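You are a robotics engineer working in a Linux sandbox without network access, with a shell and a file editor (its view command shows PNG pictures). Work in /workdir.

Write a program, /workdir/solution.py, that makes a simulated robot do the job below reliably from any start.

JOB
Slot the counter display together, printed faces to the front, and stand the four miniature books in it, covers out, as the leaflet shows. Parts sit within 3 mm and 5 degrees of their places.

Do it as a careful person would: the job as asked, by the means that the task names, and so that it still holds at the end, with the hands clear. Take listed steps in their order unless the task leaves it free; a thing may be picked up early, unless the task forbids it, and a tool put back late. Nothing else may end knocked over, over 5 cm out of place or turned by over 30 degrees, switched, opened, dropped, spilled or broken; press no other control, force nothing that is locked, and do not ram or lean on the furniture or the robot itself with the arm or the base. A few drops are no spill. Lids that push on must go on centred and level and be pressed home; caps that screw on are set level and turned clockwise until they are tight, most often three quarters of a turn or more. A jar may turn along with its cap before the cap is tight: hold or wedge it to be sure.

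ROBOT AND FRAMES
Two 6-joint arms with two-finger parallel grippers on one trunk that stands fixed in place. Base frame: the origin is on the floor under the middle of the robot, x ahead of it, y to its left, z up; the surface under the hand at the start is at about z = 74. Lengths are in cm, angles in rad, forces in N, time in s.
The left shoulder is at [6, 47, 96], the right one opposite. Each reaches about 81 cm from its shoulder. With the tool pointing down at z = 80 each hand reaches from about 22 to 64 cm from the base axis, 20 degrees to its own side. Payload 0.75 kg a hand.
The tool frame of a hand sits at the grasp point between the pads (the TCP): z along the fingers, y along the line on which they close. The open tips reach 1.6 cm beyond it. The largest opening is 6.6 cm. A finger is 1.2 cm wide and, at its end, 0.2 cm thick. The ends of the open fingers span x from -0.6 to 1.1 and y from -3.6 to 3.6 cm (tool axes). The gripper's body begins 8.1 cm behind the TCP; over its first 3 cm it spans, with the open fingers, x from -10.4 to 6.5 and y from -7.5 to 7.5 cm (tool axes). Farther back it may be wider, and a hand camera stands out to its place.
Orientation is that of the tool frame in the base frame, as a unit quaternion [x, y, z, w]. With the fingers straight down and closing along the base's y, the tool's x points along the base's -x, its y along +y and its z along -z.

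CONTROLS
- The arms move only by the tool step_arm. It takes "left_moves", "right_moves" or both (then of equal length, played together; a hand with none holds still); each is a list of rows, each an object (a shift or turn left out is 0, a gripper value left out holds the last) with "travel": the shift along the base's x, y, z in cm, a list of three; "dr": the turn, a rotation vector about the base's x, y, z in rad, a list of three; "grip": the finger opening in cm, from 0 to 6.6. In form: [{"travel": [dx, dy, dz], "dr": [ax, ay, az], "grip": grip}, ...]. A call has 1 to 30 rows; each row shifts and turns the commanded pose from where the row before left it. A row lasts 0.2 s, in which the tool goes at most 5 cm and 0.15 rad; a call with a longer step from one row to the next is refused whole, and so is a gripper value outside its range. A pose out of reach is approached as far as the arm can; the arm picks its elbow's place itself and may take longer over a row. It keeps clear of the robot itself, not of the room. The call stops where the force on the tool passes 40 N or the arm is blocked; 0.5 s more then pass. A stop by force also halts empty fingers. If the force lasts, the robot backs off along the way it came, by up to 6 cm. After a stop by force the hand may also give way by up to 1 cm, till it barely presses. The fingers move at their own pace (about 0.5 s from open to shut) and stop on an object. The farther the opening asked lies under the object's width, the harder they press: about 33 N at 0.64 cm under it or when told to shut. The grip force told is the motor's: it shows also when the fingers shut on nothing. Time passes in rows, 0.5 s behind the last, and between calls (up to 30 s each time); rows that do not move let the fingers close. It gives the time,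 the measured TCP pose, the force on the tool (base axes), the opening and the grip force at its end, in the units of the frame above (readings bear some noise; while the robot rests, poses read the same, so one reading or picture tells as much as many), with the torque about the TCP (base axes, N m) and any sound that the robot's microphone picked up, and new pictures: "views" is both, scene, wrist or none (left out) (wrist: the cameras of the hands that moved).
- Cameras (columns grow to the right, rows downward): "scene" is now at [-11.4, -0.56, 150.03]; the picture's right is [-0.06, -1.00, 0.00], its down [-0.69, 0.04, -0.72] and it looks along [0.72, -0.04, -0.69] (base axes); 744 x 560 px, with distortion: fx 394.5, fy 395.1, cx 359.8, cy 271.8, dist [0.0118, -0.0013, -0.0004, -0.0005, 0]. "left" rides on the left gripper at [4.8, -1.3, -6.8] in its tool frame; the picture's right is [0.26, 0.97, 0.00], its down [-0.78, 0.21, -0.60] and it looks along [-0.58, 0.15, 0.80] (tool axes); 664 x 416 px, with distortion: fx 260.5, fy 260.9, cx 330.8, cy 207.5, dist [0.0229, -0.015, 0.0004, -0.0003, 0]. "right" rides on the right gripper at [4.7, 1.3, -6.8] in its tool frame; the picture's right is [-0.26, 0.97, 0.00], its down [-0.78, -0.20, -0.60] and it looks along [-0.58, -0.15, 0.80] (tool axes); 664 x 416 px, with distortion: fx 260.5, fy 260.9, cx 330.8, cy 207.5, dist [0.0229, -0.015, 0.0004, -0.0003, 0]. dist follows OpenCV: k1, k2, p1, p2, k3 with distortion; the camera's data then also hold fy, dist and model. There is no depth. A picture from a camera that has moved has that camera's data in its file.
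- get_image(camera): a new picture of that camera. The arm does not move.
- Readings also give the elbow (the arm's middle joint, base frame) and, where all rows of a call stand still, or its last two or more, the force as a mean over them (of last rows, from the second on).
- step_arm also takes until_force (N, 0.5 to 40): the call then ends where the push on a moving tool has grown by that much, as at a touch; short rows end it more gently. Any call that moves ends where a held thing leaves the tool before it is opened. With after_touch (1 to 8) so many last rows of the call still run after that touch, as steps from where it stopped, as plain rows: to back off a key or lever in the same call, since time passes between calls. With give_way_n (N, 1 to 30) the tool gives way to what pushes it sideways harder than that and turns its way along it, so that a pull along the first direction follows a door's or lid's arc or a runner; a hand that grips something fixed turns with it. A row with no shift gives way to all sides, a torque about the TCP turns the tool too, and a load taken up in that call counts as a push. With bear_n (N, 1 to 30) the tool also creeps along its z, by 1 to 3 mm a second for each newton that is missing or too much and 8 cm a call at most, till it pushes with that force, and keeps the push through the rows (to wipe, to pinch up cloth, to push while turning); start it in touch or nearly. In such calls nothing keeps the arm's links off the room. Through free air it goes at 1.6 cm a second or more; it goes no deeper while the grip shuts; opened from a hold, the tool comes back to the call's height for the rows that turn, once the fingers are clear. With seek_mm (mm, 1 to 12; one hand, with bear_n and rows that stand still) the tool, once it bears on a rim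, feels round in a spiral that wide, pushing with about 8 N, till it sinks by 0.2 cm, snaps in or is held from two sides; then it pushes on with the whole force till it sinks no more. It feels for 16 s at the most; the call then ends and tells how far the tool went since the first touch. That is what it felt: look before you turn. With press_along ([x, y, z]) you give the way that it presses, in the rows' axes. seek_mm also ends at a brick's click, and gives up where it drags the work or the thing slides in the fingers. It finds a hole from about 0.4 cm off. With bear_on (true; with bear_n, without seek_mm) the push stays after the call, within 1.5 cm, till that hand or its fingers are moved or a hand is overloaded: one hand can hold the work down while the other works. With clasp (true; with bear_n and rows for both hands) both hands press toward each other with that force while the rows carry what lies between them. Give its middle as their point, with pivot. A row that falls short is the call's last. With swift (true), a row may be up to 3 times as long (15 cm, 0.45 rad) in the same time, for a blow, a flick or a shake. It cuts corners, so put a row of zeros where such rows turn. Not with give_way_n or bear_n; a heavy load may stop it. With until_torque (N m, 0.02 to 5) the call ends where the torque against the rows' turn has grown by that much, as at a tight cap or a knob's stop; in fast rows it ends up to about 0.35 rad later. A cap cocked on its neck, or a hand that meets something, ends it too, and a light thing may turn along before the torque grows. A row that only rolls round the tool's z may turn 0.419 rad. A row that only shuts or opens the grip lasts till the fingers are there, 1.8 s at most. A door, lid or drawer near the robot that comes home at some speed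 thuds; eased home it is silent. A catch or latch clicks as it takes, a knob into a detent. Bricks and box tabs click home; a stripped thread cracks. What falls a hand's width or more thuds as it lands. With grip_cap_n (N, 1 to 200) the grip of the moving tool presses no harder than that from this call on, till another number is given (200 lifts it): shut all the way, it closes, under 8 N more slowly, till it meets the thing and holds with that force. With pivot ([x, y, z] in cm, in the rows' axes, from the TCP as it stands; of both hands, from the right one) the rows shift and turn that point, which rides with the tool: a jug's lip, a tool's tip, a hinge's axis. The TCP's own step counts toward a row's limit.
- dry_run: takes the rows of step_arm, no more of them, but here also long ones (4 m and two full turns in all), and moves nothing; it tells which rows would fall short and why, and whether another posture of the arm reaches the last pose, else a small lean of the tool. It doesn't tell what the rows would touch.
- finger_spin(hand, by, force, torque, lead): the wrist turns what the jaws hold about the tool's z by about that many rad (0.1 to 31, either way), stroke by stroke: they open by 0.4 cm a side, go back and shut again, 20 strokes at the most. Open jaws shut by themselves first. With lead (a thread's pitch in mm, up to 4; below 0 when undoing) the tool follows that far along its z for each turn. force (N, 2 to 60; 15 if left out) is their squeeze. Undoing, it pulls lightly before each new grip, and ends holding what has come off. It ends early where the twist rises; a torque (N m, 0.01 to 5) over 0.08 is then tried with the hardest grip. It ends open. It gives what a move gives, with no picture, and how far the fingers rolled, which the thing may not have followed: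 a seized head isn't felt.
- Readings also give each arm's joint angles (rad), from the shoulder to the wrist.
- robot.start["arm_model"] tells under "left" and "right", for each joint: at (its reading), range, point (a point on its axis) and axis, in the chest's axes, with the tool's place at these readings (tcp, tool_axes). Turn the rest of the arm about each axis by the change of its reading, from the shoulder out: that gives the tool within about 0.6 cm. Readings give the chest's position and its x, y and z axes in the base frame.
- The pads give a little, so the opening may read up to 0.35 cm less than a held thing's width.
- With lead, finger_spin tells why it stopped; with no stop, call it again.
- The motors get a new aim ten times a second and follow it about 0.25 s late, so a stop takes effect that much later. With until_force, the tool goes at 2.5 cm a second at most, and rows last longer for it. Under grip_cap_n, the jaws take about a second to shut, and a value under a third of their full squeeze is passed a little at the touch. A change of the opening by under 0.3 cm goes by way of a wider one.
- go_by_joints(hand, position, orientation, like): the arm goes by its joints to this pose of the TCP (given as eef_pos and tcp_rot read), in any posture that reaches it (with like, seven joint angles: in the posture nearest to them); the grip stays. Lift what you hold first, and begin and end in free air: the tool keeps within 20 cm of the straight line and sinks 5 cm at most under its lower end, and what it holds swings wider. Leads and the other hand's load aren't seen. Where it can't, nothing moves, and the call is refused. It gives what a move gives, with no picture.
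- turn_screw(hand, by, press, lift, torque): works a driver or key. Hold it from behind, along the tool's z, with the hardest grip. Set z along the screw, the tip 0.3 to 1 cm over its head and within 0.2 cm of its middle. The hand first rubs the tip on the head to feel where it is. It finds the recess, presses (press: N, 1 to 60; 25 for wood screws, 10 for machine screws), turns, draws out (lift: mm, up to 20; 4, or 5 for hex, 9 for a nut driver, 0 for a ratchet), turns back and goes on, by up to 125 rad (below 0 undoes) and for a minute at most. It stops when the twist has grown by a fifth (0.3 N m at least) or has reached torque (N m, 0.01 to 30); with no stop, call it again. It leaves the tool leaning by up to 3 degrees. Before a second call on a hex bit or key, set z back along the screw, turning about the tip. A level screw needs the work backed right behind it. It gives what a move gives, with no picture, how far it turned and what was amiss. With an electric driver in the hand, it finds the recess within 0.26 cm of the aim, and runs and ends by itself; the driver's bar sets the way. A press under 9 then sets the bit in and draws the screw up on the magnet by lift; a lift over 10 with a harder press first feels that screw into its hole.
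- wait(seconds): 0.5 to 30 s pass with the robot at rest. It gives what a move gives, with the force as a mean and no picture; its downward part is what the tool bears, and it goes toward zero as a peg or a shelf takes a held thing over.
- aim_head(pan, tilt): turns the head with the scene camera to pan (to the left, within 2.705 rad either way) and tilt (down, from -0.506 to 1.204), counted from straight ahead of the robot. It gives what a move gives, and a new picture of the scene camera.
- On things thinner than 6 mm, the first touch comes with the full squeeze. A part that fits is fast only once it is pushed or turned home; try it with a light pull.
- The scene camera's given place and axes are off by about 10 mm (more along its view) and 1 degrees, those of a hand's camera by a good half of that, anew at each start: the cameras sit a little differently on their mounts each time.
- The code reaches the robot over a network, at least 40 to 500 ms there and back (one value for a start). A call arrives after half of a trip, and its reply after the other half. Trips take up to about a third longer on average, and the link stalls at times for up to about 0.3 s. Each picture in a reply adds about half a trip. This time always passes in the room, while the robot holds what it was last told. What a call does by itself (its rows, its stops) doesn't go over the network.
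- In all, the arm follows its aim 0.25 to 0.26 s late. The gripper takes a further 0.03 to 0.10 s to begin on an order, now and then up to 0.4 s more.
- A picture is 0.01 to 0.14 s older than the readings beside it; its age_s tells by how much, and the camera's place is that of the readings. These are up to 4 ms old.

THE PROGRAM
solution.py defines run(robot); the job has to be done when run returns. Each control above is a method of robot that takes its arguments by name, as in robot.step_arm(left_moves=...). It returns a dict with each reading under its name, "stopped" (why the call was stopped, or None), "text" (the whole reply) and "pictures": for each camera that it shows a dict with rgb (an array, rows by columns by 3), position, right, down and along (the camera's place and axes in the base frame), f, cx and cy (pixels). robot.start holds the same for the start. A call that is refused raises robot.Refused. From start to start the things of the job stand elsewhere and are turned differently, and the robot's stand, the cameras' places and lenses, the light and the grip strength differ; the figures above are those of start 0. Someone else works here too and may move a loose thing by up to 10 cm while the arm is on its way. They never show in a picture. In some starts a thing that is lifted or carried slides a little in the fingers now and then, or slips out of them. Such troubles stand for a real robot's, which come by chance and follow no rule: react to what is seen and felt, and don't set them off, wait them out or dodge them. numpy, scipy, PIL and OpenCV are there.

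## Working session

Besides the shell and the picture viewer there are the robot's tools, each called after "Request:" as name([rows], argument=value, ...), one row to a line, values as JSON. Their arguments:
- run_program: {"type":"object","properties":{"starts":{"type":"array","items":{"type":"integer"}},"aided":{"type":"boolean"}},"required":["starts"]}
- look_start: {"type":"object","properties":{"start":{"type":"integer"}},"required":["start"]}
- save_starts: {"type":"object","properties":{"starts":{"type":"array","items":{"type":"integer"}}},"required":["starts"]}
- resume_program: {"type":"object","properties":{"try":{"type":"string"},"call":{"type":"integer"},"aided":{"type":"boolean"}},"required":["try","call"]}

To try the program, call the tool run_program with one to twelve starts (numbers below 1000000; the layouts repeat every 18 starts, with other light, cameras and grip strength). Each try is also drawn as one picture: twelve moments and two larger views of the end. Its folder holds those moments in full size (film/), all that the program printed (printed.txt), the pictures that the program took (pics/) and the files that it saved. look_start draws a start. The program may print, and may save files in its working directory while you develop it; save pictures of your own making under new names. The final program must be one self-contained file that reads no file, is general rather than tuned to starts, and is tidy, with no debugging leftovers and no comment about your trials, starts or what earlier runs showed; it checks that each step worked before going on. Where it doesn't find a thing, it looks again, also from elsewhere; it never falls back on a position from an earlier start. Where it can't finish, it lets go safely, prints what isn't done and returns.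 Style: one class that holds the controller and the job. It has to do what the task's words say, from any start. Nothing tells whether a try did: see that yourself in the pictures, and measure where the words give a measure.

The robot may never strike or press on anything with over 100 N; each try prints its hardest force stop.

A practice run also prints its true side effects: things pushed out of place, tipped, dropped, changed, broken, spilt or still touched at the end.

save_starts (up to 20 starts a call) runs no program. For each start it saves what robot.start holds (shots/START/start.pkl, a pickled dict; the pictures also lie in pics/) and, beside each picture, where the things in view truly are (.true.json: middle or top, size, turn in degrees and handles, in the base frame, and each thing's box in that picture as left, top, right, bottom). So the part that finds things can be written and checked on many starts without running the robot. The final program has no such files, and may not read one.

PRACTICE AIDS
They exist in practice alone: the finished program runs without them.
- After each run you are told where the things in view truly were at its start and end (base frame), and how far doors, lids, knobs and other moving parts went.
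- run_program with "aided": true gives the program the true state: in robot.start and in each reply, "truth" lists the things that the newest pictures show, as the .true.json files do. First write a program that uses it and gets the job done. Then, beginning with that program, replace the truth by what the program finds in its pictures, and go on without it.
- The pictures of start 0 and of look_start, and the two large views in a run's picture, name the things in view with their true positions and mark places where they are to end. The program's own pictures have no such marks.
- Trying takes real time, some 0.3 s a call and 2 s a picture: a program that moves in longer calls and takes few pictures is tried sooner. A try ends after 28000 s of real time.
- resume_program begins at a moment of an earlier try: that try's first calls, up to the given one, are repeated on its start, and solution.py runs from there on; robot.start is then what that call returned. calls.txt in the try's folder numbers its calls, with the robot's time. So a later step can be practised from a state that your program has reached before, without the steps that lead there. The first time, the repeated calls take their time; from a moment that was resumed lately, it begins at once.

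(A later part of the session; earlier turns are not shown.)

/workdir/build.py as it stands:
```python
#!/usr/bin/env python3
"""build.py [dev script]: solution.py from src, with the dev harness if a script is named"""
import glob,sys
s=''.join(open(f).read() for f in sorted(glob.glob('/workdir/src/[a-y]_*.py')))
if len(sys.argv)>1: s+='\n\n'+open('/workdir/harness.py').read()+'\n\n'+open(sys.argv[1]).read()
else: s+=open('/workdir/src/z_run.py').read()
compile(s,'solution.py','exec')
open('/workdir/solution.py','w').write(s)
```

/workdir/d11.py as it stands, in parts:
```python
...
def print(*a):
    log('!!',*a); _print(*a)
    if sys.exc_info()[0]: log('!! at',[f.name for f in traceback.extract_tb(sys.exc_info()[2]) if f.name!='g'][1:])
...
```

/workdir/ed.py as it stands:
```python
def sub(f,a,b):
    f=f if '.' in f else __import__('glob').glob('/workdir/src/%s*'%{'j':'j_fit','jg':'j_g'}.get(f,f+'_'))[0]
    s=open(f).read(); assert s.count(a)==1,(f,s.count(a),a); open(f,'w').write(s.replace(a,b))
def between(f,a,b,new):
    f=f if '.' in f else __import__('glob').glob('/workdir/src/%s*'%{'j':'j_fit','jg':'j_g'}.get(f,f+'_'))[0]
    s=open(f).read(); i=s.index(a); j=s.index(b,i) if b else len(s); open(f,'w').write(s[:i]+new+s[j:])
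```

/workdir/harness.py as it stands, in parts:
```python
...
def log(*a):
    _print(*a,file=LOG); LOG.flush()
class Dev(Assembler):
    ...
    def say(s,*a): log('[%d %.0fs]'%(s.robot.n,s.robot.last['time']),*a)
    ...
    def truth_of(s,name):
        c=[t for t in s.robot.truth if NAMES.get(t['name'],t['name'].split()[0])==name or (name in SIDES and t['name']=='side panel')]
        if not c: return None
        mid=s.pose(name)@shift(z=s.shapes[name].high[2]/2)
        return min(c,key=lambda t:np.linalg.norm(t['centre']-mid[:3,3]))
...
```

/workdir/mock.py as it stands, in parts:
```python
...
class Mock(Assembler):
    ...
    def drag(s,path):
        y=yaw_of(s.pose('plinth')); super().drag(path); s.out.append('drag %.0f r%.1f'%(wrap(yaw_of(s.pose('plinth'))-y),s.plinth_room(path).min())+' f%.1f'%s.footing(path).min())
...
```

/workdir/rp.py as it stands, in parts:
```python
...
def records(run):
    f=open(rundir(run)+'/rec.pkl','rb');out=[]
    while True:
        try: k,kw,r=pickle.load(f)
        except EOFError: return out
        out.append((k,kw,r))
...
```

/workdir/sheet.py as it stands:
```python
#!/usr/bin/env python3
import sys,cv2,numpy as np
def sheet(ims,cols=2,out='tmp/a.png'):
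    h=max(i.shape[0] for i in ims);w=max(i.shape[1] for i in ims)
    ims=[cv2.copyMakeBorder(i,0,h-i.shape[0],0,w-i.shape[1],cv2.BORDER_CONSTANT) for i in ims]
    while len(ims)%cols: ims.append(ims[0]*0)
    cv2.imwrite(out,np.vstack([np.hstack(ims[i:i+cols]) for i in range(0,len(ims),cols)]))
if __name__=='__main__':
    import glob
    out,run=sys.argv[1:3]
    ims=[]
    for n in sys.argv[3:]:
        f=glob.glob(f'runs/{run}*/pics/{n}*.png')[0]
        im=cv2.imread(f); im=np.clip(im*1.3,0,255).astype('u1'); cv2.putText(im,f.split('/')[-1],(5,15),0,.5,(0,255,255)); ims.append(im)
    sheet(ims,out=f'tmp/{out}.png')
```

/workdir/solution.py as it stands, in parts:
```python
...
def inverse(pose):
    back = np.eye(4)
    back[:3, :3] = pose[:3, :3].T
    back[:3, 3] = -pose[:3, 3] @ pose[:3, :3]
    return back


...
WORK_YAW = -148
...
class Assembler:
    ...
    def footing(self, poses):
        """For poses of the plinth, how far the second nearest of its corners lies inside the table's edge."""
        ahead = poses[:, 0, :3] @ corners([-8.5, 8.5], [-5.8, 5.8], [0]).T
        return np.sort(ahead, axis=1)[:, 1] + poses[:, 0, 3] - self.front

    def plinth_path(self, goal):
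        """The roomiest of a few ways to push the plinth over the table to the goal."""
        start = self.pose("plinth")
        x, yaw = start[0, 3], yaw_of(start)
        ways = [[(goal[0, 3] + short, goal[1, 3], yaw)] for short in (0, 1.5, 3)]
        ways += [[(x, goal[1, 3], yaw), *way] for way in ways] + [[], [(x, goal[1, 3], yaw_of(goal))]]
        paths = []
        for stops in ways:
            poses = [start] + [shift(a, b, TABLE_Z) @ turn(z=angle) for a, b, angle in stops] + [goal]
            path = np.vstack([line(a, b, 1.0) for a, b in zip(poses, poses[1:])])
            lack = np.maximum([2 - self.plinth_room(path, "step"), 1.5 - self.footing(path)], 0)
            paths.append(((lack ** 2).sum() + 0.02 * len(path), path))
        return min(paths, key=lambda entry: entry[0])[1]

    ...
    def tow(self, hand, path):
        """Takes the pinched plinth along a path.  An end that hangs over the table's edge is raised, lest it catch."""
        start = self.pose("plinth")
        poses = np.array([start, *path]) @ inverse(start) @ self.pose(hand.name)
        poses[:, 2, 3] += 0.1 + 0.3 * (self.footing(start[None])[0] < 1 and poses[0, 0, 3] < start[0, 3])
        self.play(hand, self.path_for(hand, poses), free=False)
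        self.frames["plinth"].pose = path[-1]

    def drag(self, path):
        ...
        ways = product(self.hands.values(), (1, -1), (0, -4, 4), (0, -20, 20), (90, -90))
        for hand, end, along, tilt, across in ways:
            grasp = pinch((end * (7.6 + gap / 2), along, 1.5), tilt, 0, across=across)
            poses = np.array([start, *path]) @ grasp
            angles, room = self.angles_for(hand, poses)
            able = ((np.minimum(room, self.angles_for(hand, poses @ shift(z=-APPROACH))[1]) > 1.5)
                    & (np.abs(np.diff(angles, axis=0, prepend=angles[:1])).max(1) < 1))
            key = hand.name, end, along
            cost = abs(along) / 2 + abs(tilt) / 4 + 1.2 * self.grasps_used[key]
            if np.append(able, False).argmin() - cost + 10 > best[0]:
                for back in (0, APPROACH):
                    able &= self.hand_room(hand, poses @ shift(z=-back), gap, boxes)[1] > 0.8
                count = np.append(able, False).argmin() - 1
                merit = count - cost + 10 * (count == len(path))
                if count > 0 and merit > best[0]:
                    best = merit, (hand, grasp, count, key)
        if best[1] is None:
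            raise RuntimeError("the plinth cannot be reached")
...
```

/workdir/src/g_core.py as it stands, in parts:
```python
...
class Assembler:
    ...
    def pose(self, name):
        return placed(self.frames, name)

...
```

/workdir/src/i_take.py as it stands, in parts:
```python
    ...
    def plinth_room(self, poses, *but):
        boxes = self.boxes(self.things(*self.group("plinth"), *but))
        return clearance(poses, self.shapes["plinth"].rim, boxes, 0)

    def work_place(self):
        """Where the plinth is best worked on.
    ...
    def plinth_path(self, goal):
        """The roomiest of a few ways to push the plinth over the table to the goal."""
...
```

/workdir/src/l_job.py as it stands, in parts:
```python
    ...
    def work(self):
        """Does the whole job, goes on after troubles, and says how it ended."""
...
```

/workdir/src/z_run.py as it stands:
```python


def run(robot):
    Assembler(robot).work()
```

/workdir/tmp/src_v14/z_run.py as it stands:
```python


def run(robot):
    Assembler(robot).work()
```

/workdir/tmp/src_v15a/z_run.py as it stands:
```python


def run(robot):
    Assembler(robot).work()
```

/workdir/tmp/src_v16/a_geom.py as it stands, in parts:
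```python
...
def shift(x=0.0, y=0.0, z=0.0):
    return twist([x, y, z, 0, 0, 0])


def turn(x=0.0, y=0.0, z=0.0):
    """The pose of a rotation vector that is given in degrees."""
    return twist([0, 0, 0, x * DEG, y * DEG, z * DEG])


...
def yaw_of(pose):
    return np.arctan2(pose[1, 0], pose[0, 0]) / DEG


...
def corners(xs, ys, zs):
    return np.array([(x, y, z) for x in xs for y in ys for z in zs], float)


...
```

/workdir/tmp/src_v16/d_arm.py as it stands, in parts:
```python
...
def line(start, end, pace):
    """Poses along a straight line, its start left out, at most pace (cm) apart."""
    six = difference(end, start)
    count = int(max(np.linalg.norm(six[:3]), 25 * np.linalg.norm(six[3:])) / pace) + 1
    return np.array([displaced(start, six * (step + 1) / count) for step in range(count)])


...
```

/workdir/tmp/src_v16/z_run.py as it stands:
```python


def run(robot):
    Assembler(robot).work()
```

```bash
cd /workdir; ./build.py; W=170 ./lg2 043_start210 | head -75; echo ......; W=220 ./lg2 043_start210 | grep -B4 -A3 -E "free way|no longer"; W=220 ./lg2 043_start205 | grep -B5 -A2 -E "free way|go home"; grep -h CRAMPED runs/043*/log.txt
```

```text
[4 8s] reckon left [1. 0 . -2. -5. 1.]
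[5 11s] reckon right [1. 0 . -6. 0 5.]
[10 11s] fit#1 scene+left+right cross holder 264/0.72 moved [.04 0 0 0 0 -.] err [.38 .02 -.] -.0 1.3s
[10 11s] cross holder [47.38 -27.28 74.] -75 err [.38 .02 -.] -.0 
[10 11s] lip [34.79 -30.58 74.79] -75 err [.27 .01 -.01] -.2 
[10 11s] header [47.82 -27.11 74.8] -75 err [.3 .08 .] .1 
[10 11s] middle [53.87 -25.51 74.79] -75 err [.3 .11 -.01] -.1 
[10 11s] back [59.61 -24.01 74.84] -75 err [.17 .04 .04] -.2 
[10 11s] side holder [48.17 28.71 74.] -88 err [.07 .31 -.] .3 
[10 11s] left side [54.26 25.4 74.8] 2 err [.09 .24 -.01] .4 
[10 11s] right side [54.02 32.42 74.81] 2 err [.15 .21 -.] .2 
[10 11s] plinth [47.53 .15 74.01] 40 err [.23 .15 .01] .1 [1.24 9.]
[10 11s] step [40.47 -27.49 74.8] 98 err [.27 .01 -.] .3 
[10 11s] red [43.84 23.78 74.8] -87 err [.14 .18 -.] .5 [2.16 9.35]
[10 11s] green [35.37 30.78 74.8] -69 err [.07 .18 .] -.1 [.38 9.]
[10 11s] yellow [43.51 33.18 74.8] -88 err [.11 .18 .] .3 [1.83 9.01]
[10 11s] blue [37.33 23.56 74.8] -87 err [.13 .26 .] .9 [.6 9.]
[10 11s] DRAG [47.53 .15] 40 to [36. -5.78]
[13 25s] fit#2 right+scene plinth 211/0.18 moved [. 0 . 0 . .] err [-4.67 2.05 .01] 1.1 .1s
[13 25s] fit#3 right+scene plinth 180/0.84 moved [1.1 -2.73 .01 -.03 .01 -.57] err [-2.07 .66 .01] .5 .2s
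[14 29s] stroke r miss [-.22 .15 .02] rot [-.1 .2 -.1]
[16 29s] fit#4 right+scene plinth 214/0.19 moved [. 0 . 0 . .] err [-2.07 .66 .01] .5 .2s
[16 29s] fit#5 right+scene plinth 163/0.93 moved [1.21 -2.11 -.01 .03 -.02 -.07] err [.21 -.2 -.] .4 .2s
[17 33s] stroke r miss [-.01 .05 -.03] rot [. .2 .4]
[18 37s] THRUST r miss [-.02 .03 -.29] rot [.3 .2 .4]
[19 38s] gap right .0 -> 2.27
[21 40s] gap right 2.7 -> 2.69
[24 42s] fit#6 right+scene plinth 301/0.89 moved [-.14 .12 0 0 .01 .44] err [.32 .01 -.] -.1 .2s
[24 42s] DRAG [52.22 -2.09] 40 to [36. -5.78]
[25 45s] reckon right [. 0 . 2. 0 -1.]
[27 45s] fit#7 right+scene plinth 240/0.87 moved [.04 .08 0 0 .01 -.03] err [.31 .1 -.] -.1 .2s
[28 48s] stroke r miss [-.11 .01 -.04] rot [0 -.2 .3]
[30 48s] fit#8 right+scene plinth 225/0.69 moved [.08 -.11 0 0 .01 .34] err [.44 .07 .] .2 .2s
[31 52s] stroke r miss [-.03 -.05 .04] rot [.2 .1 -.2]
[32 56s] THRUST r miss [-.06 .02 -.34] rot [-.3 0 -.4]
[33 59s] wiggle .2
[34 62s] wiggle .35
[35 63s] gap right .0 -> 2.3
[41 87s] gap right 2.7 -> 2.74
[44 89s] fit#9 right+scene plinth 300/0.08 moved [. 0 . 0 . .] err [3. -.68 .1] 18.0 .2s
[44 89s] fit#10 right+scene plinth 352/0.72 moved [1.89 -2.25 -.01 .05 .09 -17.52] err [.21 .22 .09] .5 .2s
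[44 89s] DRAG [33.21 -4.88] -166 to [36. -5.78]
[45 97s] reckon right [-2. 0 . 0 . -7.]
[47 97s] fit#11 right+scene plinth 276/0.87 moved [.03 .05 0 0 0 -.17] err [.19 .17 .09] .3 .1s
[48 101s] stroke r miss [.02 -.03 -.14] rot [-.1 .2 .]
[50 101s] fit#12 right+scene plinth 244/0.84 moved [-.05 .01 0 0 0 .05] err [.24 .18 .09] .4 .1s
[51 104s] stroke r miss [-.11 -.02 -.07] rot [. -.1 .4]
[52 108s] THRUST r miss [.08 .05 -.16] rot [-.3 .2 .4]
[53 109s] gap right .0 -> 2.3
[56 115s] gap right 2.7 -> 2.7
[59 117s] fit#13 right+scene plinth 246/0.02 moved [. 0 . 0 . .] err [5.1 -1.78 .1] 3.0 .1s
[59 117s] fit#14 right+scene plinth 305/0.51 moved [3.35 -.37 0 . .01 -2.69] err [2.06 -3.25 .1] .3 .2s
[59 117s] DRAG [32.96 -7.25] -151 to [36. -5.78]
[60 124s] reckon right [. 0 . 0 . 5.]
[62 124s] fit#15 right+scene plinth 446/0.38 moved [. 0 . 0 . .] err [2.06 -3.25 .1] .3 .2s
[62 124s] fit#16 right+scene plinth 410/0.35 moved [. 0 . 0 . .] err [2.06 -3.25 .1] .3 .2s
!! Trouble: the plinth is not where it was
!! at ['assemble', 'set_plinth', 'set_plinth', 'drag', 'drag', 'reach', 'follow', 'expect']
[63 127s] RECOVER
[67 131s] fit#17 scene+left+right cross holder 254/0.74 plinth 404/0.25 moved [-.22 .09 0 0 0 -.03] err [.41 .26 .] -.1 .6s
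[67 131s] fit#18 scene+left+right plinth 386/0.56 moved [. .04 0 -.07 .02 179.99] err [.15 .24 .1] -.0 .6s
[67 131s] cross holder [47.41 -27.04 74.] -75 err [.41 .26 .] -.1 
[67 131s] lip [34.81 -30.33 74.8] -75 err [.3 .26 -.] -.1 
[67 131s] header [47.87 -26.86 74.81] -75 err [.34 .34 .01] .0 
[67 131s] middle [53.88 -25.27 74.8] -75 err [.32 .34 -.] -.2 
[67 131s] back [59.74 -23.75 74.84] -75 err [.22 .27 .04] -.2 
[67 131s] side holder [48.13 28.84 73.99] -87 err [.04 .44 -.01] .5 
[67 131s] left side [54.28 25.54 74.79] 2 err [.12 .39 -.02] .5 
[67 131s] right side [54.02 32.57 74.8] 2 err [.16 .36 -.01] .4 
[67 131s] plinth [31.05 -3.76 74.] -151 err [.15 .24 .1] -.0 [1.81 9.]
[67 131s] step [40.51 -27.24 74.8] 98 err [.31 .26 -.] .4 
[67 131s] red [43.84 23.87 74.8] -88 err [.14 .27 .] .3 [5.37 10.11]
[67 131s] green [35.38 30.85 74.8] -69 err [.08 .25 .] .0 [1.14 9.]
[67 131s] yellow [43.53 33.3 74.8] -88 err [.13 .3 .] .3 [5.32 9.05]
[67 131s] blue [37.34 23.62 74.81] -87 err [.14 .32 .01] .6 [1.8 9.]
......
[295 488s] THRUST l miss [.11 -.05 .06] rot [.1 0 .2]
[296 489s] gap left .0 -> .17
[298 491s] gap right 2.1999999999999997 -> 2.21
[301 502s] reckon left [-3. 0 -23. 9. 34. -14.]
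!! Trouble: the right hand finds no free way
!! at ['assemble', 'fit_in', 'fit_in', 'fetch', 'stand_by', 'watch', 'travel']
[302 505s] RECOVER
[303 508s] reckon right [0 -4. 0 . 0 -3.]
--
[549 914s] gap right .0 -> .17
[551 916s] gap left 2.1999999999999997 -> 2.22
[554 927s] reckon right [4. 0 . 0 8. .]
[557 931s] fit#144 left+right middle 280/0.88 back 111/0.13 moved [-.31 -.14 -.06 .12 -1.12 -.2] err [.55 .28 .03] .3 .2s
!! Trouble: the back is no longer in its place
!! at ['assemble', 'fit_in', 'fit_in', 'fetch', 'expect']
[559 936s] RECOVER
[560 940s] reckon left [. 0 -2. 0 . .]
[119 206s] THRUST l miss [.4 .14 .58] rot [0 -1.1 .2]
[120 210s] wiggle .25 [.47 .08 .24] [.47 .13 .47]
[122 210s] fit#27 left+right left side 209/0.56 moved [-.47 -.02 .26 .14 2.45 -.1] err [.21 -.07 .32] .0 .1s
[122 210s] fit#28 left+right left side 215/0.55 moved [-.5 .03 .18 .24 2.39 -.04] err [.21 -.07 .32] .0 .2s
[122 210s] PUSHED to -.10 left side ends [-.01 .04 .75] [-.01 .06 .47] lean -.2 mid [.17 .07 .61] true [.5 .13 .3] yaw 0 tilt 4 Fz 9.8
!! Trouble: the left side does not go home
!! at ['assemble', 'fit_in', 'fit_in', 'lower']
[124 214s] RECOVER
--
[205 324s] stroke l miss [.14 .07 -.02] rot [-.2 -.1 .1]
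[206 330s] THRUST l miss [-.06 -.08 .14] rot [.4 -.4 .5]
[207 331s] gap left .0 -> .22
[209 332s] gap right 2.1999999999999997 -> 2.21
[212 343s] reckon left [. 0 . 0 . 16.]
!! Trouble: the right hand finds no free way
!! at ['assemble', 'fit_in', 'fit_in', 'fetch', 'stand_by', 'watch', 'travel']
[213 346s] RECOVER
```

```bash
cd /workdir; W=170 ./lg2 043_start210 | sed -n 76,140p | grep -vE "s\] (cross|lip|header|middle|back|side|left s|right s|step|red|green|yellow|blue)"; python3 rp.py 043_start210 14 2>&1 | tail -2
```

```text
[67 131s] DRAG [31.05 -3.76] -151 to [36. -6.1]
[70 138s] fit#19 right+scene plinth 446/0.62 moved [.09 -.03 0 0 .02 .47] err [.06 .22 .11] .4 .2s
[71 141s] stroke r miss [-.07 -.1 .02] rot [.1 -.2 -.2]
[73 141s] fit#20 right+scene plinth 460/0.68 moved [-.09 .07 0 0 0 .11] err [.17 .2 .11] .6 .1s
[74 146s] THRUST r miss [.03 -.02 -.06] rot [.3 0 .]
[75 147s] gap right .0 -> 2.3
[78 152s] gap right 2.7 -> 2.64
[81 154s] fit#21 right+scene plinth 337/0.09 moved [. 0 . 0 . .] err [5.4 -1.7 .1] 2.0 .1s
[81 154s] fit#22 right+scene plinth 396/0.36 moved [. 0 . 0 . .] err [5.4 -1.7 .1] 2.0 .2s
!! Trouble: the plinth is not where it was
!! at ['assemble', 'set_plinth', 'set_plinth', 'drag', 'drag', 'expect']
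[82 157s] RECOVER
[86 160s] fit#23 scene+left+right cross holder 247/0.75 plinth 403/0.02 moved [.02 .18 0 0 0 .13] err [.58 .29 .] .1 .5s
[86 160s] fit#24 scene+left+right plinth 386/0.56 moved [-.03 .02 0 -.07 .01 179.86] err [.34 .2 .1] .1 .6s
[86 160s] plinth [30.94 -4.2 74.] -150 err [.34 .2 .1] .1 [1.73 9.]
[86 160s] DRAG [30.94 -4.2] -150 to [36. -6.04]
[89 168s] fit#25 left+scene plinth 369/0.63 moved [-.13 -.1 0 .02 .01 .26] err [.4 .35 .11] .4 .2s
[90 171s] stroke l miss [-.04 -.03 .12] rot [-.1 .3 -.3]
[92 171s] fit#26 left+scene plinth 418/0.68 moved [.02 -.03 .01 .03 .01 -.18] err [.36 .37 .11] .2 .2s
[93 174s] stroke l miss [-.06 -.08 -.04] rot [.2 -.3 -.2]
[94 178s] THRUST l miss [-.11 -.04 -.02] rot [.3 -.2 -.2]
[95 179s] gap left .0 -> 2.3
[98 184s] gap left 2.7 -> 2.68
[101 186s] fit#27 left+scene plinth 472/0.03 moved [. 0 . 0 . .] err [3.6 .26 .1] 13.0 .2s
[101 186s] fit#28 left+scene plinth 283/0.72 moved [2.78 -1.99 .01 .05 .06 -12.85] err [.19 .48 .11] .1 .2s
[101 186s] DRAG [32.59 -5.83] -161 to [36. -6.04]
[102 192s] reckon left [5. 0 . -2. 0 .]
[105 197s] fit#29 right+scene plinth 386/0.73 moved [. .22 0 . .01 -.16] err [.26 .27 .11] -.0 .2s
[106 200s] stroke r miss [-.24 .18 .01] rot [-.1 -.1 -.]
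[108 200s] fit#30 right+scene plinth 372/0.75 moved [-.08 -.05 0 0 .02 .12] err [.31 .34 .12] .1 .2s
[109 205s] THRUST r miss [.08 .12 -.01] rot [-.1 -.1 -.]
[110 206s] gap right .0 -> 2.28
[113 210s] gap right 2.7 -> 2.74
!! Trouble: the right arm was stopped: stopped in row 6 (right hand): the force on the tool passed its limit at 50 N (the readings are from after the stop); the commanded
!! at ['assemble', 'set_plinth', 'set_plinth', 'drag', 'drag', 'tow', 'play', 'send']
[115 214s] RECOVER
[116 219s] reckon right [-4. 0 . 0 . -8.]
[119 219s] fit#31 scene+left+right cross holder 265/0.73 moved [-.1 .06 0 -.01 .01 -.06] err [.62 .4 .] -.0 .6s
[119 219s] plinth [32.71 -6.03 74.02] -160 err [.41 .37 .12] .3 [3.93 9.]
```

View /workdir/tmp/a.png

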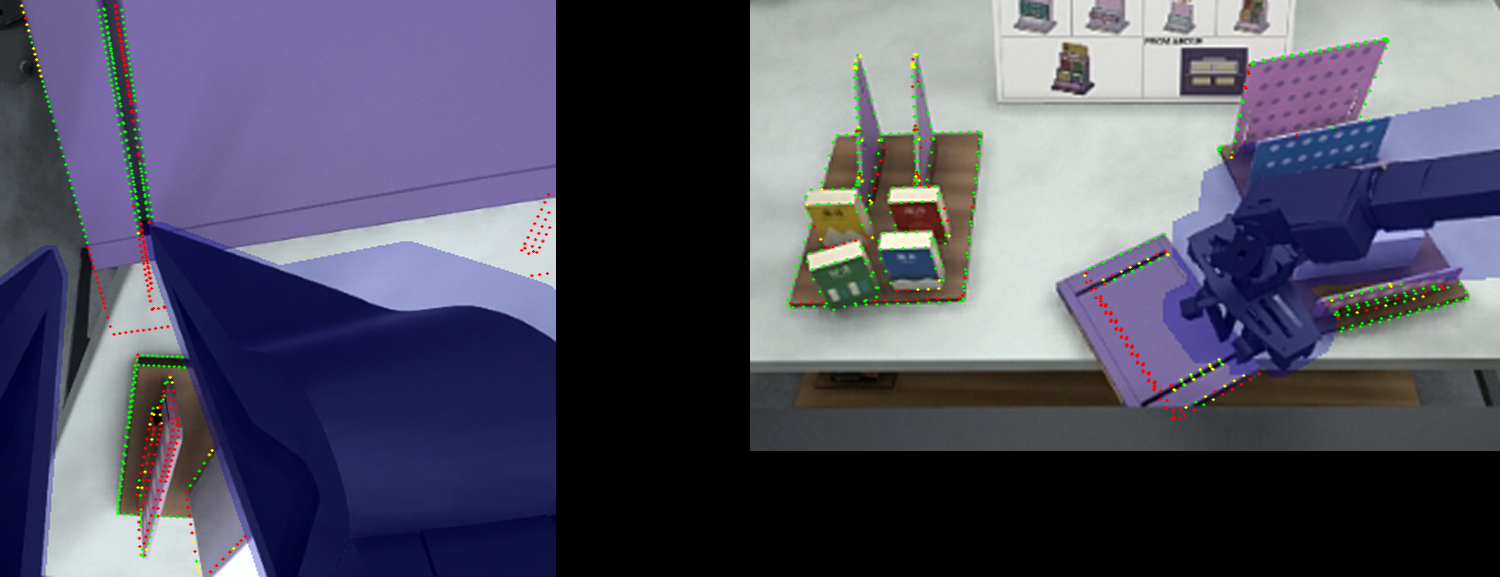

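```bash
cd /workdir; grep -n -i -A12 "plinth" src/a_geom.py | head -50; cat > t96.py <<'E'
from mock import *
rec=records('043_start210')
for i,(k,kw,r) in enumerate(rec[:150]):
    if k=='step_arm' and i>33:
        h='left' if 'left_moves' in kw else 'right'
        if r[h+'_finger_gap']<2.5: print(i,h,len(kw[h+'_moves']),r[h+'_eef_pos'],r[h+'_force'],r[h+'_finger_gap'])
    if r.get('truth') and kw.get('camera')=='scene':
        t=[t for t in r['truth'] if 'plinth' in t['name']][0]; print(i,'   true',t['centre'],t['yaw'],t['tilt'])
feet=corners([-8.5, 8.5], [-5.8, 5.8], [0])
m=Mock(12); m.frames['plinth'].pose=shift(52.2,-2.1,74)@turn(z=40)
p=m.plinth_path(m.work_place())
print(np.c_[p[:,:2,3],[yaw_of(q) for q in p],p[:,0,:3]@feet.T+p[:,0,3:]-m.front][::6].round(1))
for n in range(18):
    m=Mock(n); p=m.plinth_path(m.work_place()); f=p[:,0,:3]@feet.T+p[:,0,3:]-m.front
    print(n,m.pose('plinth')[:2,3].round(),round(yaw_of(m.pose('plinth'))),len(p),'min',f.min(0).round(1),'end',f[-1].round(1),'room %.1f'%m.plinth_room(p,'step').min())
E
python3 t96.py
```

```text
76:    "plinth": (-0.57, 0.16, 0.31), "bevel": (-0.75, 0.16, 0.31), "slot": (-1.3, 0.15, 0.3),
77-    "violet": (-0.2, 0.25, 0.25), "pink": (0.05, 0.37, 0.17), "teal": (-0.33, -0.54, 0.28),
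78-    "gold": (-0.17, 0.22, -0.95), "wood": (-0.78, 0.25, -0.35), "rim": (0.05, 0.12, 0.08),
79-    "step": (0.2, 0.04, 0.1), "clip": (0.05, 0.03, -0.02), "pages": (0.13, 0.07, -0.16),
80-    "plain": (0.25, 0.04, -0.03), "dot": (0.1, 0.05, -0.05), "spot": (-0.25, 0.15, 0.3),
81-    "red": (-0.82, 0.92, -0.65), "green": (-0.5, -0.38, -0.15),
82-    "yellow": (-0.25, 0.18, -1.1), "blue": (-0.55, -0.29, 0.55),
83-}
84-SHADE = 0.55
85-LIGHT = 0.35
86-
87-
88-def tone(paint, up):
--
176:    walls = lambda p, q: ("plinth" if {p[1], q[1]} <= {0, 2} else "bevel" if 2 in (p[1], q[1]) else "slot")
177-    side = [(-5.8, 0), (5.8, 0), (6, 0.2), (6, 15.2), (5.8, 15.4), (4.15, 15.4), (3.98, 15.23),
178-            (3.98, 9.9), (3.62, 9.9), (3.62, 15.23), (3.45, 15.4), (-0.45, 9.35), (-0.62, 9.18),
179-            (-0.62, 5.95), (-0.98, 5.95), (-0.98, 9.18), (-1.15, 9.35), (-4.2, 5.0), (-4.37, 4.83),
180-            (-4.37, 3.2), (-4.73, 3.2), (-4.73, 4.83), (-4.9, 5.0), (-6, 5.0), (-6, 0.2)]
181-    sign = [(-7.5, 2), (7.5, 2), (7.5, 6.8), (7.15, 7.65), (6.3, 8), (-6.3, 8), (-7.15, 7.65), (-7.5, 6.8)]
182-
183-    def rails(x, y, long, gap, top, across=True):
184-        spans = [(-gap / 2 - 0.4, -gap / 2), (gap / 2, gap / 2 + 0.4)]
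185-        if across:
186-            return [block((x - long, x + long), (y + a, y + b), (BOARD, top), "wood") for a, b in spans]
187-        return [block((x + a, x + b), (y - long, y + long), (BOARD, top), "wood") for a, b in spans]
188-
--
190:        "plinth": solid([prism(groove, -6.06, 6.06, ("plinth", "plinth", walls)),
191:                         block((-10, 10), (-7.3, -6.06), (0, 2), "plinth"),
192:                         block((-10, 10), (6.06, 7.3), (0, 2), "plinth"),
193-                         block((-6, 6), (-7.32, -7.3), (0.45, 1.55), "gold")],
194:                        marks=(corners(np.linspace(-5, 5, 11), [-7.33], [0.85, 1.15]), (0, -1, 0), "gold", "plinth")),
195-        "step": solid([block((-7.2, 7.2), (-2, 2), (0, 6), "step")]),
196-        "back": cross_panel(17, 8.5, "pink", 5, "spot"),
197-        "middle": cross_panel(8.8, 4.55, "teal", 3, "dot"),
198-        "lip": cross_panel(3.6, 1.8, "pink", 1, "dot"),
199-        "header": solid([card(sign, "gold", "plain"),
200-                         block((-3.5, 3.5), (-0.45, -0.18), (0, 2.8), "clip"),
201-                         (block((-3.5, 3.5), (0.18, 0.45), (0, 2.8), "clip")[0], [])]),
202-        "side holder": solid([block((-10, 10), (-13.5, 13.5), (0, BOARD), "wood")]
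203-                             + rails(-3.5, 6, 5, 0.38, 2.2, False) + rails(3.5, 6, 5, 0.38, 2.2, False),
204-                             [((-10, -13.5, 0), (10, 13.5, BOARD)), ((-4.2, 1, 0), (4.2, 11, 2.2))]),
205-        "cross holder": solid([block((-10, 10), (-15, 15), (0, BOARD), "wood")]
206-                              + rails(0, -13, 6, 0.38, 2) + rails(0, 0.5, 2.5, 1.0, 2)
8    true [47.3, 0.0, 75.0] 40.0 0
13    true [52.2, -1.9, 75.0] 39.0 0
16    true [52.2, -1.9, 75.0] 39.0 0
24    true [51.9, -2.1, 75.0] 40.0 0
27    true [51.9, -2.1, 75.0] 40.0 0
30    true [51.9, -2.1, 75.0] 40.0 0
35 right 1 [47.39, -11.09, 77.14] [-4.1, -3.0, 9.5] 2.3
36 right 30 [35.56, -16.56, 77.33] [3.5, 3.1, -4.3] 2.3
37 right 30 [44.7, -10.84, 77.49] [-3.0, -2.1, 0.4] 2.3
38 right 30 [42.03, 0.61, 77.47] [-6.5, -3.1, -0.3] 2.43
40 right 1 [40.57, 1.87, 77.51] [3.5, 3.8, 1.4] 2.48
44    true [33.0, -5.1, 74.9] -166.0 1
47    true [33.0, -5.1, 74.9] -166.0 1
50    true [33.0, -5.1, 74.9] -166.0 1
53 right 1 [25.45, -11.49, 76.93] [-2.0, -1.0, 9.4] 2.3
54 right 15 [25.48, -11.96, 76.96] [-21.2, 8.0, -1.0] 2.34
55 right 2 [25.42, -12.02, 76.96] [-1.0, -0.7, -2.0] 2.31
59    true [30.9, -4.0, 74.9] -151.0 2
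62    true [30.9, -4.0, 74.9] -151.0 2
65    true [30.9, -4.0, 74.9] -151.0 2
70    true [30.9, -4.0, 74.9] -151.0 2
73    true [30.9, -4.0, 74.9] -151.0 2
75 right 1 [24.97, -12.32, 76.82] [-0.2, -0.8, 3.1] 2.3
76 right 10 [25.35, -12.63, 76.84] [-19.9, 3.7, 2.8] 2.3
77 right 2 [25.32, -12.69, 76.86] [-0.9, -1.5, 0.3] 2.28
81    true [30.6, -4.4, 74.9] -150.0 2
84    true [30.6, -4.4, 74.9] -150.0 2
89    true [30.6, -4.4, 74.9] -150.0 2
92    true [30.6, -4.4, 74.9] -150.0 2
95 left 1 [36.56, 3.34, 77.19] [-1.3, 2.0, 2.4] 2.3
96 left 10 [39.93, 0.51, 77.15] [2.4, -7.0, -2.1] 2.46
97 left 1 [39.77, 0.58, 77.17] [-2.4, 2.8, -3.0] 2.44
101    true [32.4, -6.3, 74.9] -161.0 1
105    true [32.4, -6.3, 74.9] -161.0 1
108    true [32.4, -6.3, 74.9] -161.0 1
110 right 1 [42.29, -7.58, 77.08] [-5.1, -5.2, 2.8] 2.28
111 right 12 [42.35, -7.31, 76.88] [0.6, 0.2, 6.8] 2.33
112 right 1 [42.34, -7.32, 76.89] [-1.9, -1.0, 3.6] 2.31
117    true [32.3, -6.4, 74.9] -160.0 1
122    true [32.3, -6.4, 74.9] -160.0 1
125    true [32.3, -6.4, 74.9] -160.0 1
128 right 1 [25.38, -13.71, 76.88] [-1.3, -3.3, 5.3] 2.28
129 right 12 [30.48, -15.05, 77.14] [3.2, 3.9, -3.5] 2.28
130 right 1 [30.48, -15.08, 77.15] [-1.4, -0.7, -1.2] 2.28
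134    true [36.2, -6.8, 75.0] -152.0 0
136 left 14 [54.54, 23.98, 91.7] [-2.7, 1.2, 0.0] 2.23
138    true [36.2, -6.8, 75.0] -152.0 0
139 left 8 [55.38, 24.16, 90.39] [-3.0, 1.3, 0.2] 2.23
141    true [36.2, -6.8, 75.0] -152.0 0
142 left 23 [57.12, 24.34, 87.44] [-2.1, 1.0, 1.3] 2.23
143 left 1 [57.19, 24.39, 87.48] [-4.2, 2.8, 0.7] 0.2
144 left 6 [57.22, 24.35, 89.86] [-0.3, -1.4, -0.8] 0.19
145 left 21 [44.01, -5.74, 90.43] [0.4, 0.6, 0.4] 0.19
[[  51.2   -2.3   40.    21.    13.5   34.    26.5]
 [  45.5   -3.7   40.    15.2    7.8   28.3   20.8]
 [  39.8   -5.    40.     9.5    2.1   22.6   15.1]
 [  36.    -6.    44.5    6.5   -1.6   18.6   10.5]
 [  36.    -6.    58.1    8.9   -0.9   17.9    8.1]
 [  36.    -6.    71.7   11.3    0.3   16.7    5.7]
 [  36.    -6.    85.3   13.6    2.    15.     3.4]
 [  36.    -6.    98.8   15.5    4.1   12.9    1.5]
 [  36.    -6.   112.4   17.1    6.4   10.6   -0.1]
 [  36.    -6.   126.    18.2    8.8    8.2   -1.2]
 [  36.    -6.   139.6   18.7   11.2    5.8   -1.7]
 [  36.    -6.   153.2   18.7   13.5    3.5   -1.7]
 [  36.    -6.   166.7   18.1   15.4    1.6   -1.1]
 [  36.    -6.  -179.7   17.    17.    -0.     0. ]
 [  36.    -6.  -166.1   15.4   18.1   -1.1    1.6]
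 [  36.    -6.  -152.5   13.4   18.7   -1.7    3.6]]
0 [56.  0.] 172 21 min [12.6 18.8 -1.8  4.4] end [12.6 18.8 -1.8  4.4] room 3.0
1 [57.  3.] 85 56 min [10.6 16.8 -3.8  2.2] end [10.6 16.8 -3.8  2.4] room 1.2
2 [56.  5.] 103 48 min [12.6 18.8 -1.8  4.4] end [12.6 18.8 -1.8  4.4] room 2.4
3 [ 49. -12.] -24 55 min [ 8.1 15.9 -1.8  4.4] end [12.6 18.8 -1.8  4.4] room 2.0
4 [ 46. -13.] 173 18 min [12.6 18.8 -1.8  4.1] end [12.6 18.8 -1.8  4.4] room 2.4
5 [48. -5.] 22 84 min [ 0.2  1.4 -1.8  4.4] end [12.6 18.8 -1.8  4.4] room 2.0
6 [53. -3.] -61 38 min [12.6 18.8 -1.8  4.4] end [12.6 18.8 -1.8  4.4] room 3.9
7 [49. -9.] -114 15 min [17.6 23.8  3.2  9.4] end [17.6 23.8  3.2  9.4] room 3.7
8 [47. -2.] -87 27 min [ 8.  18.8 -1.8  4.4] end [12.6 18.8 -1.8  4.4] room 2.3
9 [48. -1.] 148 28 min [17.6 23.8  3.2  9.4] end [17.6 23.8  3.2  9.4] room 2.4
10 [46.  3.] -139 8 min [12.6 18.8 -1.8  4.4] end [12.6 18.8 -1.8  4.4] room 2.4
11 [46. -2.] -157 7 min [12.6 18.8 -1.8  4.4] end [12.6 18.8 -1.8  4.4] room 2.4
12 [47.  0.] 40 76 min [12.6  9.2 -1.8  1.9] end [12.6 18.8 -1.8  4.4] room 2.2
13 [43.  9.] -7 69 min [ 0.6  3.8 -1.8  4.4] end [12.6 18.8 -1.8  4.4] room 1.7
14 [54.  5.] -179 27 min [10.6 16.8 -3.8  1.1] end [10.6 16.8 -3.8  2.4] room 1.9
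15 [38. -6.] 93 54 min [12.6  5.  -1.8 -0.3] end [12.6 18.8 -1.8  4.4] room 2.2
16 [54. -1.] -63 38 min [12.6 18.8 -1.8  4.4] end [12.6 18.8 -1.8  4.4] room 1.6
17 [52. -5.] -62 38 min [12.6 18.8 -1.8  4.4] end [12.6 18.8 -1.8  4.4] room 4.0
```

```bash
cd /workdir; cp -r src tmp/src_v17a; cp solution.py tmp/final_v17a.py; cat > t97.py <<'E'
from mock import *
feet=corners([-8.5, 8.5], [-5.8, 5.8], [0])
rng=np.random.default_rng(0)
for n in list(range(18))+[30]:
    m=Mock(n%18); 
    if n==30: m.frames['plinth'].pose=shift(52.2,-2.1,74)@turn(z=40)
    p0=m.pose('plinth'); out=[]
    for k in range(7):
        m.frames['plinth'].pose=p0
        if k:
            while True:
                m.frames['plinth'].pose=shift(*rng.uniform(-6,6,2))@p0
                if m.plinth_room(m.pose('plinth')[None],'step')[0]>1 and m.pose('plinth')[0,3]>m.front+11: break
        p=m.plinth_path(m.work_place()); f=p[:,0,:3]@feet.T+p[:,0,3:]-m.front
        out.append('%d f%.1f r%.1f'%(len(p),f[:,[0,1,3]].min(),m.plinth_room(p,'step').min()))
    print(n,' | '.join(out))
E
python3 t97.py > tmp/o1.txt; cat > tmp/edit18.py <<'E'
from ed import *
sub('i','''        """For poses of the plinth, how far the second nearest of its corners lies inside the table's edge."""
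        ahead = poses[:, 0, :3] @ corners([-8.5, 8.5], [-5.8, 5.8], [0]).T
        return np.sort(ahead, axis=1)[:, 1] + poses[:, 0, 3] - self.front
''','''        """For poses of the plinth, how far inside the table's edge the corners lie that have to end on the table.

        A corner that has left the table may catch on its way back."""
        feet = corners([-8.5, 8.5], [-5.8, 5.8], [0])
        feet = feet[np.argsort(feet @ turn(z=WORK_YAW)[0, :3])[1:]]
        return (poses[:, 0, :3] @ feet.T).min(1) + poses[:, 0, 3] - self.front
''')
sub('i','''        ways = [[(goal[0, 3] + short, goal[1, 3], yaw)] for short in (0, 1.5, 3)]
''','''        ways = [[(goal[0, 3] + short, goal[1, 3], yaw)] for short in (0, 1.5, 3)]
        ways += [[(goal[0, 3] + short, goal[1, 3] + aside, angle) for angle in (yaw, yaw_of(goal))]
                 for short, aside in product((1.5, 3, 4.5, 6), (-1, 0, 1))]
''')
sub('i','''        poses = np.array([start, *path]) @ inverse(start) @ self.pose(hand.name)
        poses[:, 2, 3] += 0.1 + 0.3 * (self.footing(start[None])[0] < 1 and poses[0, 0, 3] < start[0, 3])
''','''        poses = shift(z=0.1) @ np.array([start, start, *path, path[-1]]) @ inverse(start) @ self.pose(hand.name)
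        poses[:-1, 2, 3] += 0.65 * (self.footing(start[None])[0] < 1 and poses[0, 0, 3] < start[0, 3])
''')
sub('i','''            cost = abs(along) / 2 + abs(tilt) / 4 + 1.2 * self.grasps_used[key]
''','''            catching = self.footing(start[None])[0] < 1 and poses[0, 0, 3] > start[0, 3]
            cost = abs(along) / 2 + abs(tilt) / 4 + 1.2 * self.grasps_used[key] + 4 * catching
''')
E
PYTHONPATH=. python3 tmp/edit18.py; python3 t97.py > tmp/o2.txt; cat tmp/o1.txt; echo; cat tmp/o2.txt
```

```text
0 21 f4.4 r3.0 | 22 f4.4 r3.0 | 18 f4.4 r3.0 | 24 f4.4 r2.9 | 24 f4.4 r2.9 | 23 f4.4 r2.9 | 25 f4.4 r2.8
1 56 f2.2 r1.2 | 56 f1.8 r0.6 | 56 f2.3 r1.2 | 56 f2.3 r0.3 | 56 f2.4 r1.1 | 56 f2.4 r0.4 | 56 f1.4 r1.0
2 48 f4.4 r2.4 | 48 f4.4 r2.4 | 48 f4.4 r2.4 | 48 f4.4 r2.4 | 48 f4.4 r2.4 | 48 f4.3 r1.3 | 48 f4.4 r2.4
3 55 f4.4 r2.0 | 75 f-1.8 r1.7 | 55 f4.4 r2.3 | 68 f-1.8 r1.7 | 55 f4.4 r2.3 | 55 f4.4 r2.3 | 55 f4.4 r1.9
4 18 f4.1 r2.4 | 18 f2.2 r2.4 | 18 f4.4 r2.0 | 18 f3.6 r2.1 | 18 f4.1 r2.4 | 24 f2.4 r2.4 | 18 f4.4 r2.4
5 84 f0.2 r2.0 | 87 f0.2 r2.0 | 75 f4.4 r2.3 | 82 f0.2 r2.0 | 75 f4.4 r2.5 | 75 f4.4 r2.5 | 87 f0.2 r2.0
6 38 f4.4 r3.9 | 38 f4.4 r3.8 | 38 f4.4 r4.0 | 38 f4.4 r3.1 | 38 f4.4 r2.8 | 38 f4.4 r3.4 | 38 f4.4 r4.0
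7 15 f9.4 r3.7 | 17 f9.4 r3.7 | 15 f9.4 r3.1 | 17 f9.4 r3.6 | 34 f9.4 r1.9 | 15 f9.4 r3.8 | 26 f9.4 r2.2
8 27 f4.4 r2.3 | 27 f4.4 r2.6 | 27 f4.4 r2.1 | 27 f4.4 r1.2 | 27 f4.4 r2.1 | 31 f2.3 r1.1 | 37 f2.3 r1.1
9 28 f9.4 r2.4 | 28 f8.9 r2.0 | 28 f9.4 r2.4 | 28 f9.1 r2.4 | 28 f9.4 r2.3 | 28 f9.4 r2.1 | 28 f9.4 r2.4
10 8 f4.4 r2.4 | 11 f4.4 r2.4 | 12 f4.4 r2.1 | 6 f4.4 r2.0 | 9 f4.4 r2.4 | 10 f4.4 r2.4 | 11 f4.4 r2.4
11 7 f4.4 r2.4 | 11 f4.4 r2.4 | 5 f4.4 r2.4 | 14 f4.4 r2.4 | 7 f4.4 r2.4 | 12 f4.4 r2.4 | 12 f4.4 r1.9
12 76 f1.9 r2.2 | 92 f-1.8 r1.1 | 76 f1.4 r2.0 | 76 f2.6 r2.3 | 76 f0.6 r3.5 | 76 f2.8 r1.5 | 76 f1.9 r3.3
13 69 f0.6 r1.7 | 72 f0.6 r1.7 | 70 f4.4 r1.9 | 68 f3.5 r1.8 | 68 f0.6 r1.7 | 69 f0.6 r1.7 | 73 f0.6 r1.7
14 27 f1.1 r1.9 | 14 f2.4 r1.9 | 17 f2.4 r1.8 | 17 f2.4 r1.9 | 33 f1.1 r1.9 | 23 f1.1 r1.9 | 30 f1.1 r1.9
15 54 f-0.3 r2.2 | 55 f-0.2 r2.0 | 54 f-0.2 r2.0 | 52 f0.7 r2.8 | 57 f2.3 r2.5 | 55 f0.8 r2.5 | 57 f2.3 r2.5
16 38 f4.4 r1.6 | 38 f4.4 r1.3 | 38 f4.4 r1.2 | 38 f4.4 r1.2 | 38 f4.4 r1.3 | 38 f4.4 r1.5 | 38 f4.4 r1.3
17 38 f4.4 r4.0 | 38 f4.4 r2.3 | 38 f4.4 r1.8 | 38 f4.4 r3.6 | 38 f4.4 r4.0 | 38 f4.4 r4.0 | 38 f4.4 r4.0
30 93 f-1.8 r1.1 | 76 f3.9 r1.9 | 76 f3.6 r2.4 | 94 f-1.8 r1.1 | 76 f3.4 r1.9 | 76 f1.9 r2.0 | 76 f2.8 r1.6

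0 21 f4.4 r3.0 | 22 f4.4 r3.0 | 18 f4.4 r3.0 | 24 f4.4 r2.9 | 24 f4.4 r2.9 | 23 f4.4 r2.9 | 25 f4.4 r2.8
1 56 f2.2 r1.2 | 73 f2.2 r0.7 | 56 f2.3 r1.2 | 77 f2.2 r0.7 | 56 f2.4 r1.1 | 78 f2.2 r0.7 | 56 f1.4 r1.0
2 48 f4.4 r2.4 | 48 f4.4 r2.4 | 48 f4.4 r2.4 | 48 f4.4 r2.4 | 48 f4.4 r2.4 | 69 f4.2 r1.5 | 48 f4.4 r2.4
3 55 f4.4 r2.0 | 75 f2.7 r1.8 | 55 f4.4 r2.3 | 68 f2.7 r2.4 | 55 f4.4 r2.3 | 55 f4.4 r2.3 | 55 f4.4 r1.9
4 18 f4.1 r2.4 | 18 f2.2 r2.4 | 18 f4.4 r2.0 | 18 f3.6 r2.1 | 18 f4.1 r2.4 | 24 f2.4 r2.4 | 18 f4.4 r2.4
5 88 f2.7 r2.9 | 91 f2.7 r2.9 | 75 f4.4 r2.3 | 85 f2.7 r2.9 | 75 f4.4 r2.5 | 75 f4.4 r2.5 | 91 f2.7 r2.9
6 38 f4.4 r3.9 | 38 f4.4 r3.8 | 38 f4.4 r4.0 | 38 f4.4 r3.1 | 38 f4.4 r2.8 | 38 f4.4 r3.4 | 38 f4.4 r4.0
7 15 f9.4 r3.7 | 17 f9.4 r3.7 | 15 f9.4 r3.1 | 17 f9.4 r3.6 | 34 f9.4 r1.9 | 15 f9.4 r3.8 | 26 f9.4 r2.2
8 27 f4.4 r2.3 | 27 f4.4 r2.6 | 27 f4.4 r2.1 | 37 f3.8 r1.8 | 27 f4.4 r2.1 | 32 f3.8 r1.8 | 38 f3.8 r1.8
9 28 f9.4 r2.4 | 28 f8.9 r2.0 | 28 f9.4 r2.4 | 28 f9.1 r2.4 | 28 f9.4 r2.3 | 28 f9.4 r2.1 | 28 f9.4 r2.4
10 8 f4.4 r2.4 | 11 f4.4 r2.4 | 12 f4.4 r2.1 | 6 f4.4 r2.0 | 9 f4.4 r2.4 | 10 f4.4 r2.4 | 11 f4.4 r2.4
11 7 f4.4 r2.4 | 11 f4.4 r2.4 | 5 f4.4 r2.4 | 14 f4.4 r2.4 | 7 f4.4 r2.4 | 12 f4.4 r2.4 | 12 f4.4 r1.9
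12 76 f1.9 r2.2 | 92 f1.2 r1.3 | 76 f1.4 r2.0 | 76 f2.6 r2.3 | 83 f4.4 r1.8 | 76 f2.8 r1.5 | 76 f1.9 r3.3
13 72 f2.7 r2.5 | 76 f2.7 r2.5 | 71 f2.7 r2.5 | 69 f2.7 r2.5 | 71 f2.7 r2.5 | 73 f2.7 r2.3 | 76 f2.7 r2.2
14 27 f1.1 r1.9 | 14 f2.4 r1.9 | 17 f2.4 r1.8 | 17 f2.4 r1.9 | 33 f1.1 r1.9 | 23 f1.1 r1.9 | 30 f1.1 r1.9
15 61 f2.7 r2.1 | 60 f2.7 r2.1 | 59 f2.7 r2.1 | 57 f3.2 r2.6 | 57 f2.3 r2.5 | 60 f2.7 r2.8 | 57 f2.3 r2.5
16 57 f4.4 r1.6 | 38 f4.4 r1.3 | 56 f4.0 r1.5 | 52 f4.4 r1.3 | 57 f4.0 r1.8 | 56 f2.5 r2.0 | 56 f4.4 r1.5
17 38 f4.4 r4.0 | 38 f4.4 r2.3 | 38 f4.4 r1.8 | 38 f4.4 r3.6 | 38 f4.4 r4.0 | 38 f4.4 r4.0 | 38 f4.4 r4.0
30 94 f1.2 r1.3 | 76 f3.9 r1.9 | 76 f3.6 r2.4 | 95 f1.2 r1.3 | 76 f3.4 r1.9 | 76 f1.9 r2.0 | 76 f2.8 r1.6
```

```bash
cd /workdir; python3 mock.py "m.set_plinth()" ; cat > d12.py <<'E'
class Edge(Dev):
    first=True
    def set_plinth(s):
        y=yaw_of(s.pose('plinth'))
        if s.first and (abs(y+114)<5 or abs(y-148)<5):
            s.first=False
            g=s.work_place(); g[0,3]=s.front+3.8
            s.drag(s.plinth_path(s.work_place())); s.drag(line(s.pose('plinth'),g,1.0)); s.say('AT EDGE',s.truth_of('plinth'))
        super().set_plinth(); s.say('SET',s.truth_of('plinth')['centre'],s.truth_of('plinth')['yaw']); raise KeyError
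def print(*a):
    log('!!',*a); _print(*a)
    if sys.exc_info()[0]: log('!! at',[f.name for f in traceback.extract_tb(sys.exc_info()[2]) if f.name!='g'][1:])
def run(robot):
    m=Edge(robot)
    try: m.work()
    except KeyError: pass
    except Exception as e: log(traceback.format_exc()); _print(repr(e))
E
./build.py d12.py
```

```text
0 [36.  -6.1] 44s 10p 0cpu step:0.0 t0 | put [  6. -28.] -87 | drag 40 r3.0 f4.4
1 [39.   0.8] 41s 12p 0cpu drag 77 r1.2 f2.2 | drag 50 r2.2 f2.2
2 [36.   -3.35] 55s 10p 0cpu step:0.0 t0 | put [  4. -22.] -95 | drag 109 r2.4 f4.4
3 [36. -9.] 53s 10p 0cpu step:0.0 t0 | put [  8. -27.] -77 | drag -124 r2.0 f4.4
4 [ 41.  -10.2] 20s 6p 0cpu drag 39 r2.4 f4.1
5 [36.  -6.2] 41s 12p 0cpu drag -127 r2.9 f2.7 | drag -43 r2.4 f4.4
6 [36.   -6.25] 22s 6p 0cpu drag -87 r3.9 f4.4
7 [36.  -6.1] 43s 10p 0cpu step:0.0 t0 | put [  4. -28.] -80 | drag -34 r3.7 f9.4
8 [41.   -6.25] 50s 10p 0cpu step:0.0 t0 | put [ 2. -4.] -80 | drag -61 r2.3 f4.4
9 [36.  -3.7] 20s 6p 0cpu drag 64 r2.4 f9.4
10 [41.   -1.85] 16s 6p 0cpu drag -9 r2.4 f4.4
11 [41.   -5.95] 17s 6p 0cpu drag 9 r2.4 f4.4
12 [36.   -5.95] 30s 6p 0cpu drag 172 r2.2 f1.9
13 [36.    3.95] 56s 10p 0cpu step:0.0 t0 | put [  4. -14.] -91 | drag -141 r2.5 f2.7
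14 [39.    3.35] 20s 6p 0cpu drag 31 r1.9 f1.1
15 [36.   -5.95] 27s 6p 0cpu drag 119 r2.1 f2.7
16 [36.  -3.2] 56s 10p 0cpu step:0.0 t0 | put [  6. -27.] -87 | drag -85 r1.6 f4.4
17 [36.   -6.25] 23s 6p 0cpu drag -86 r4.0 f4.4
```

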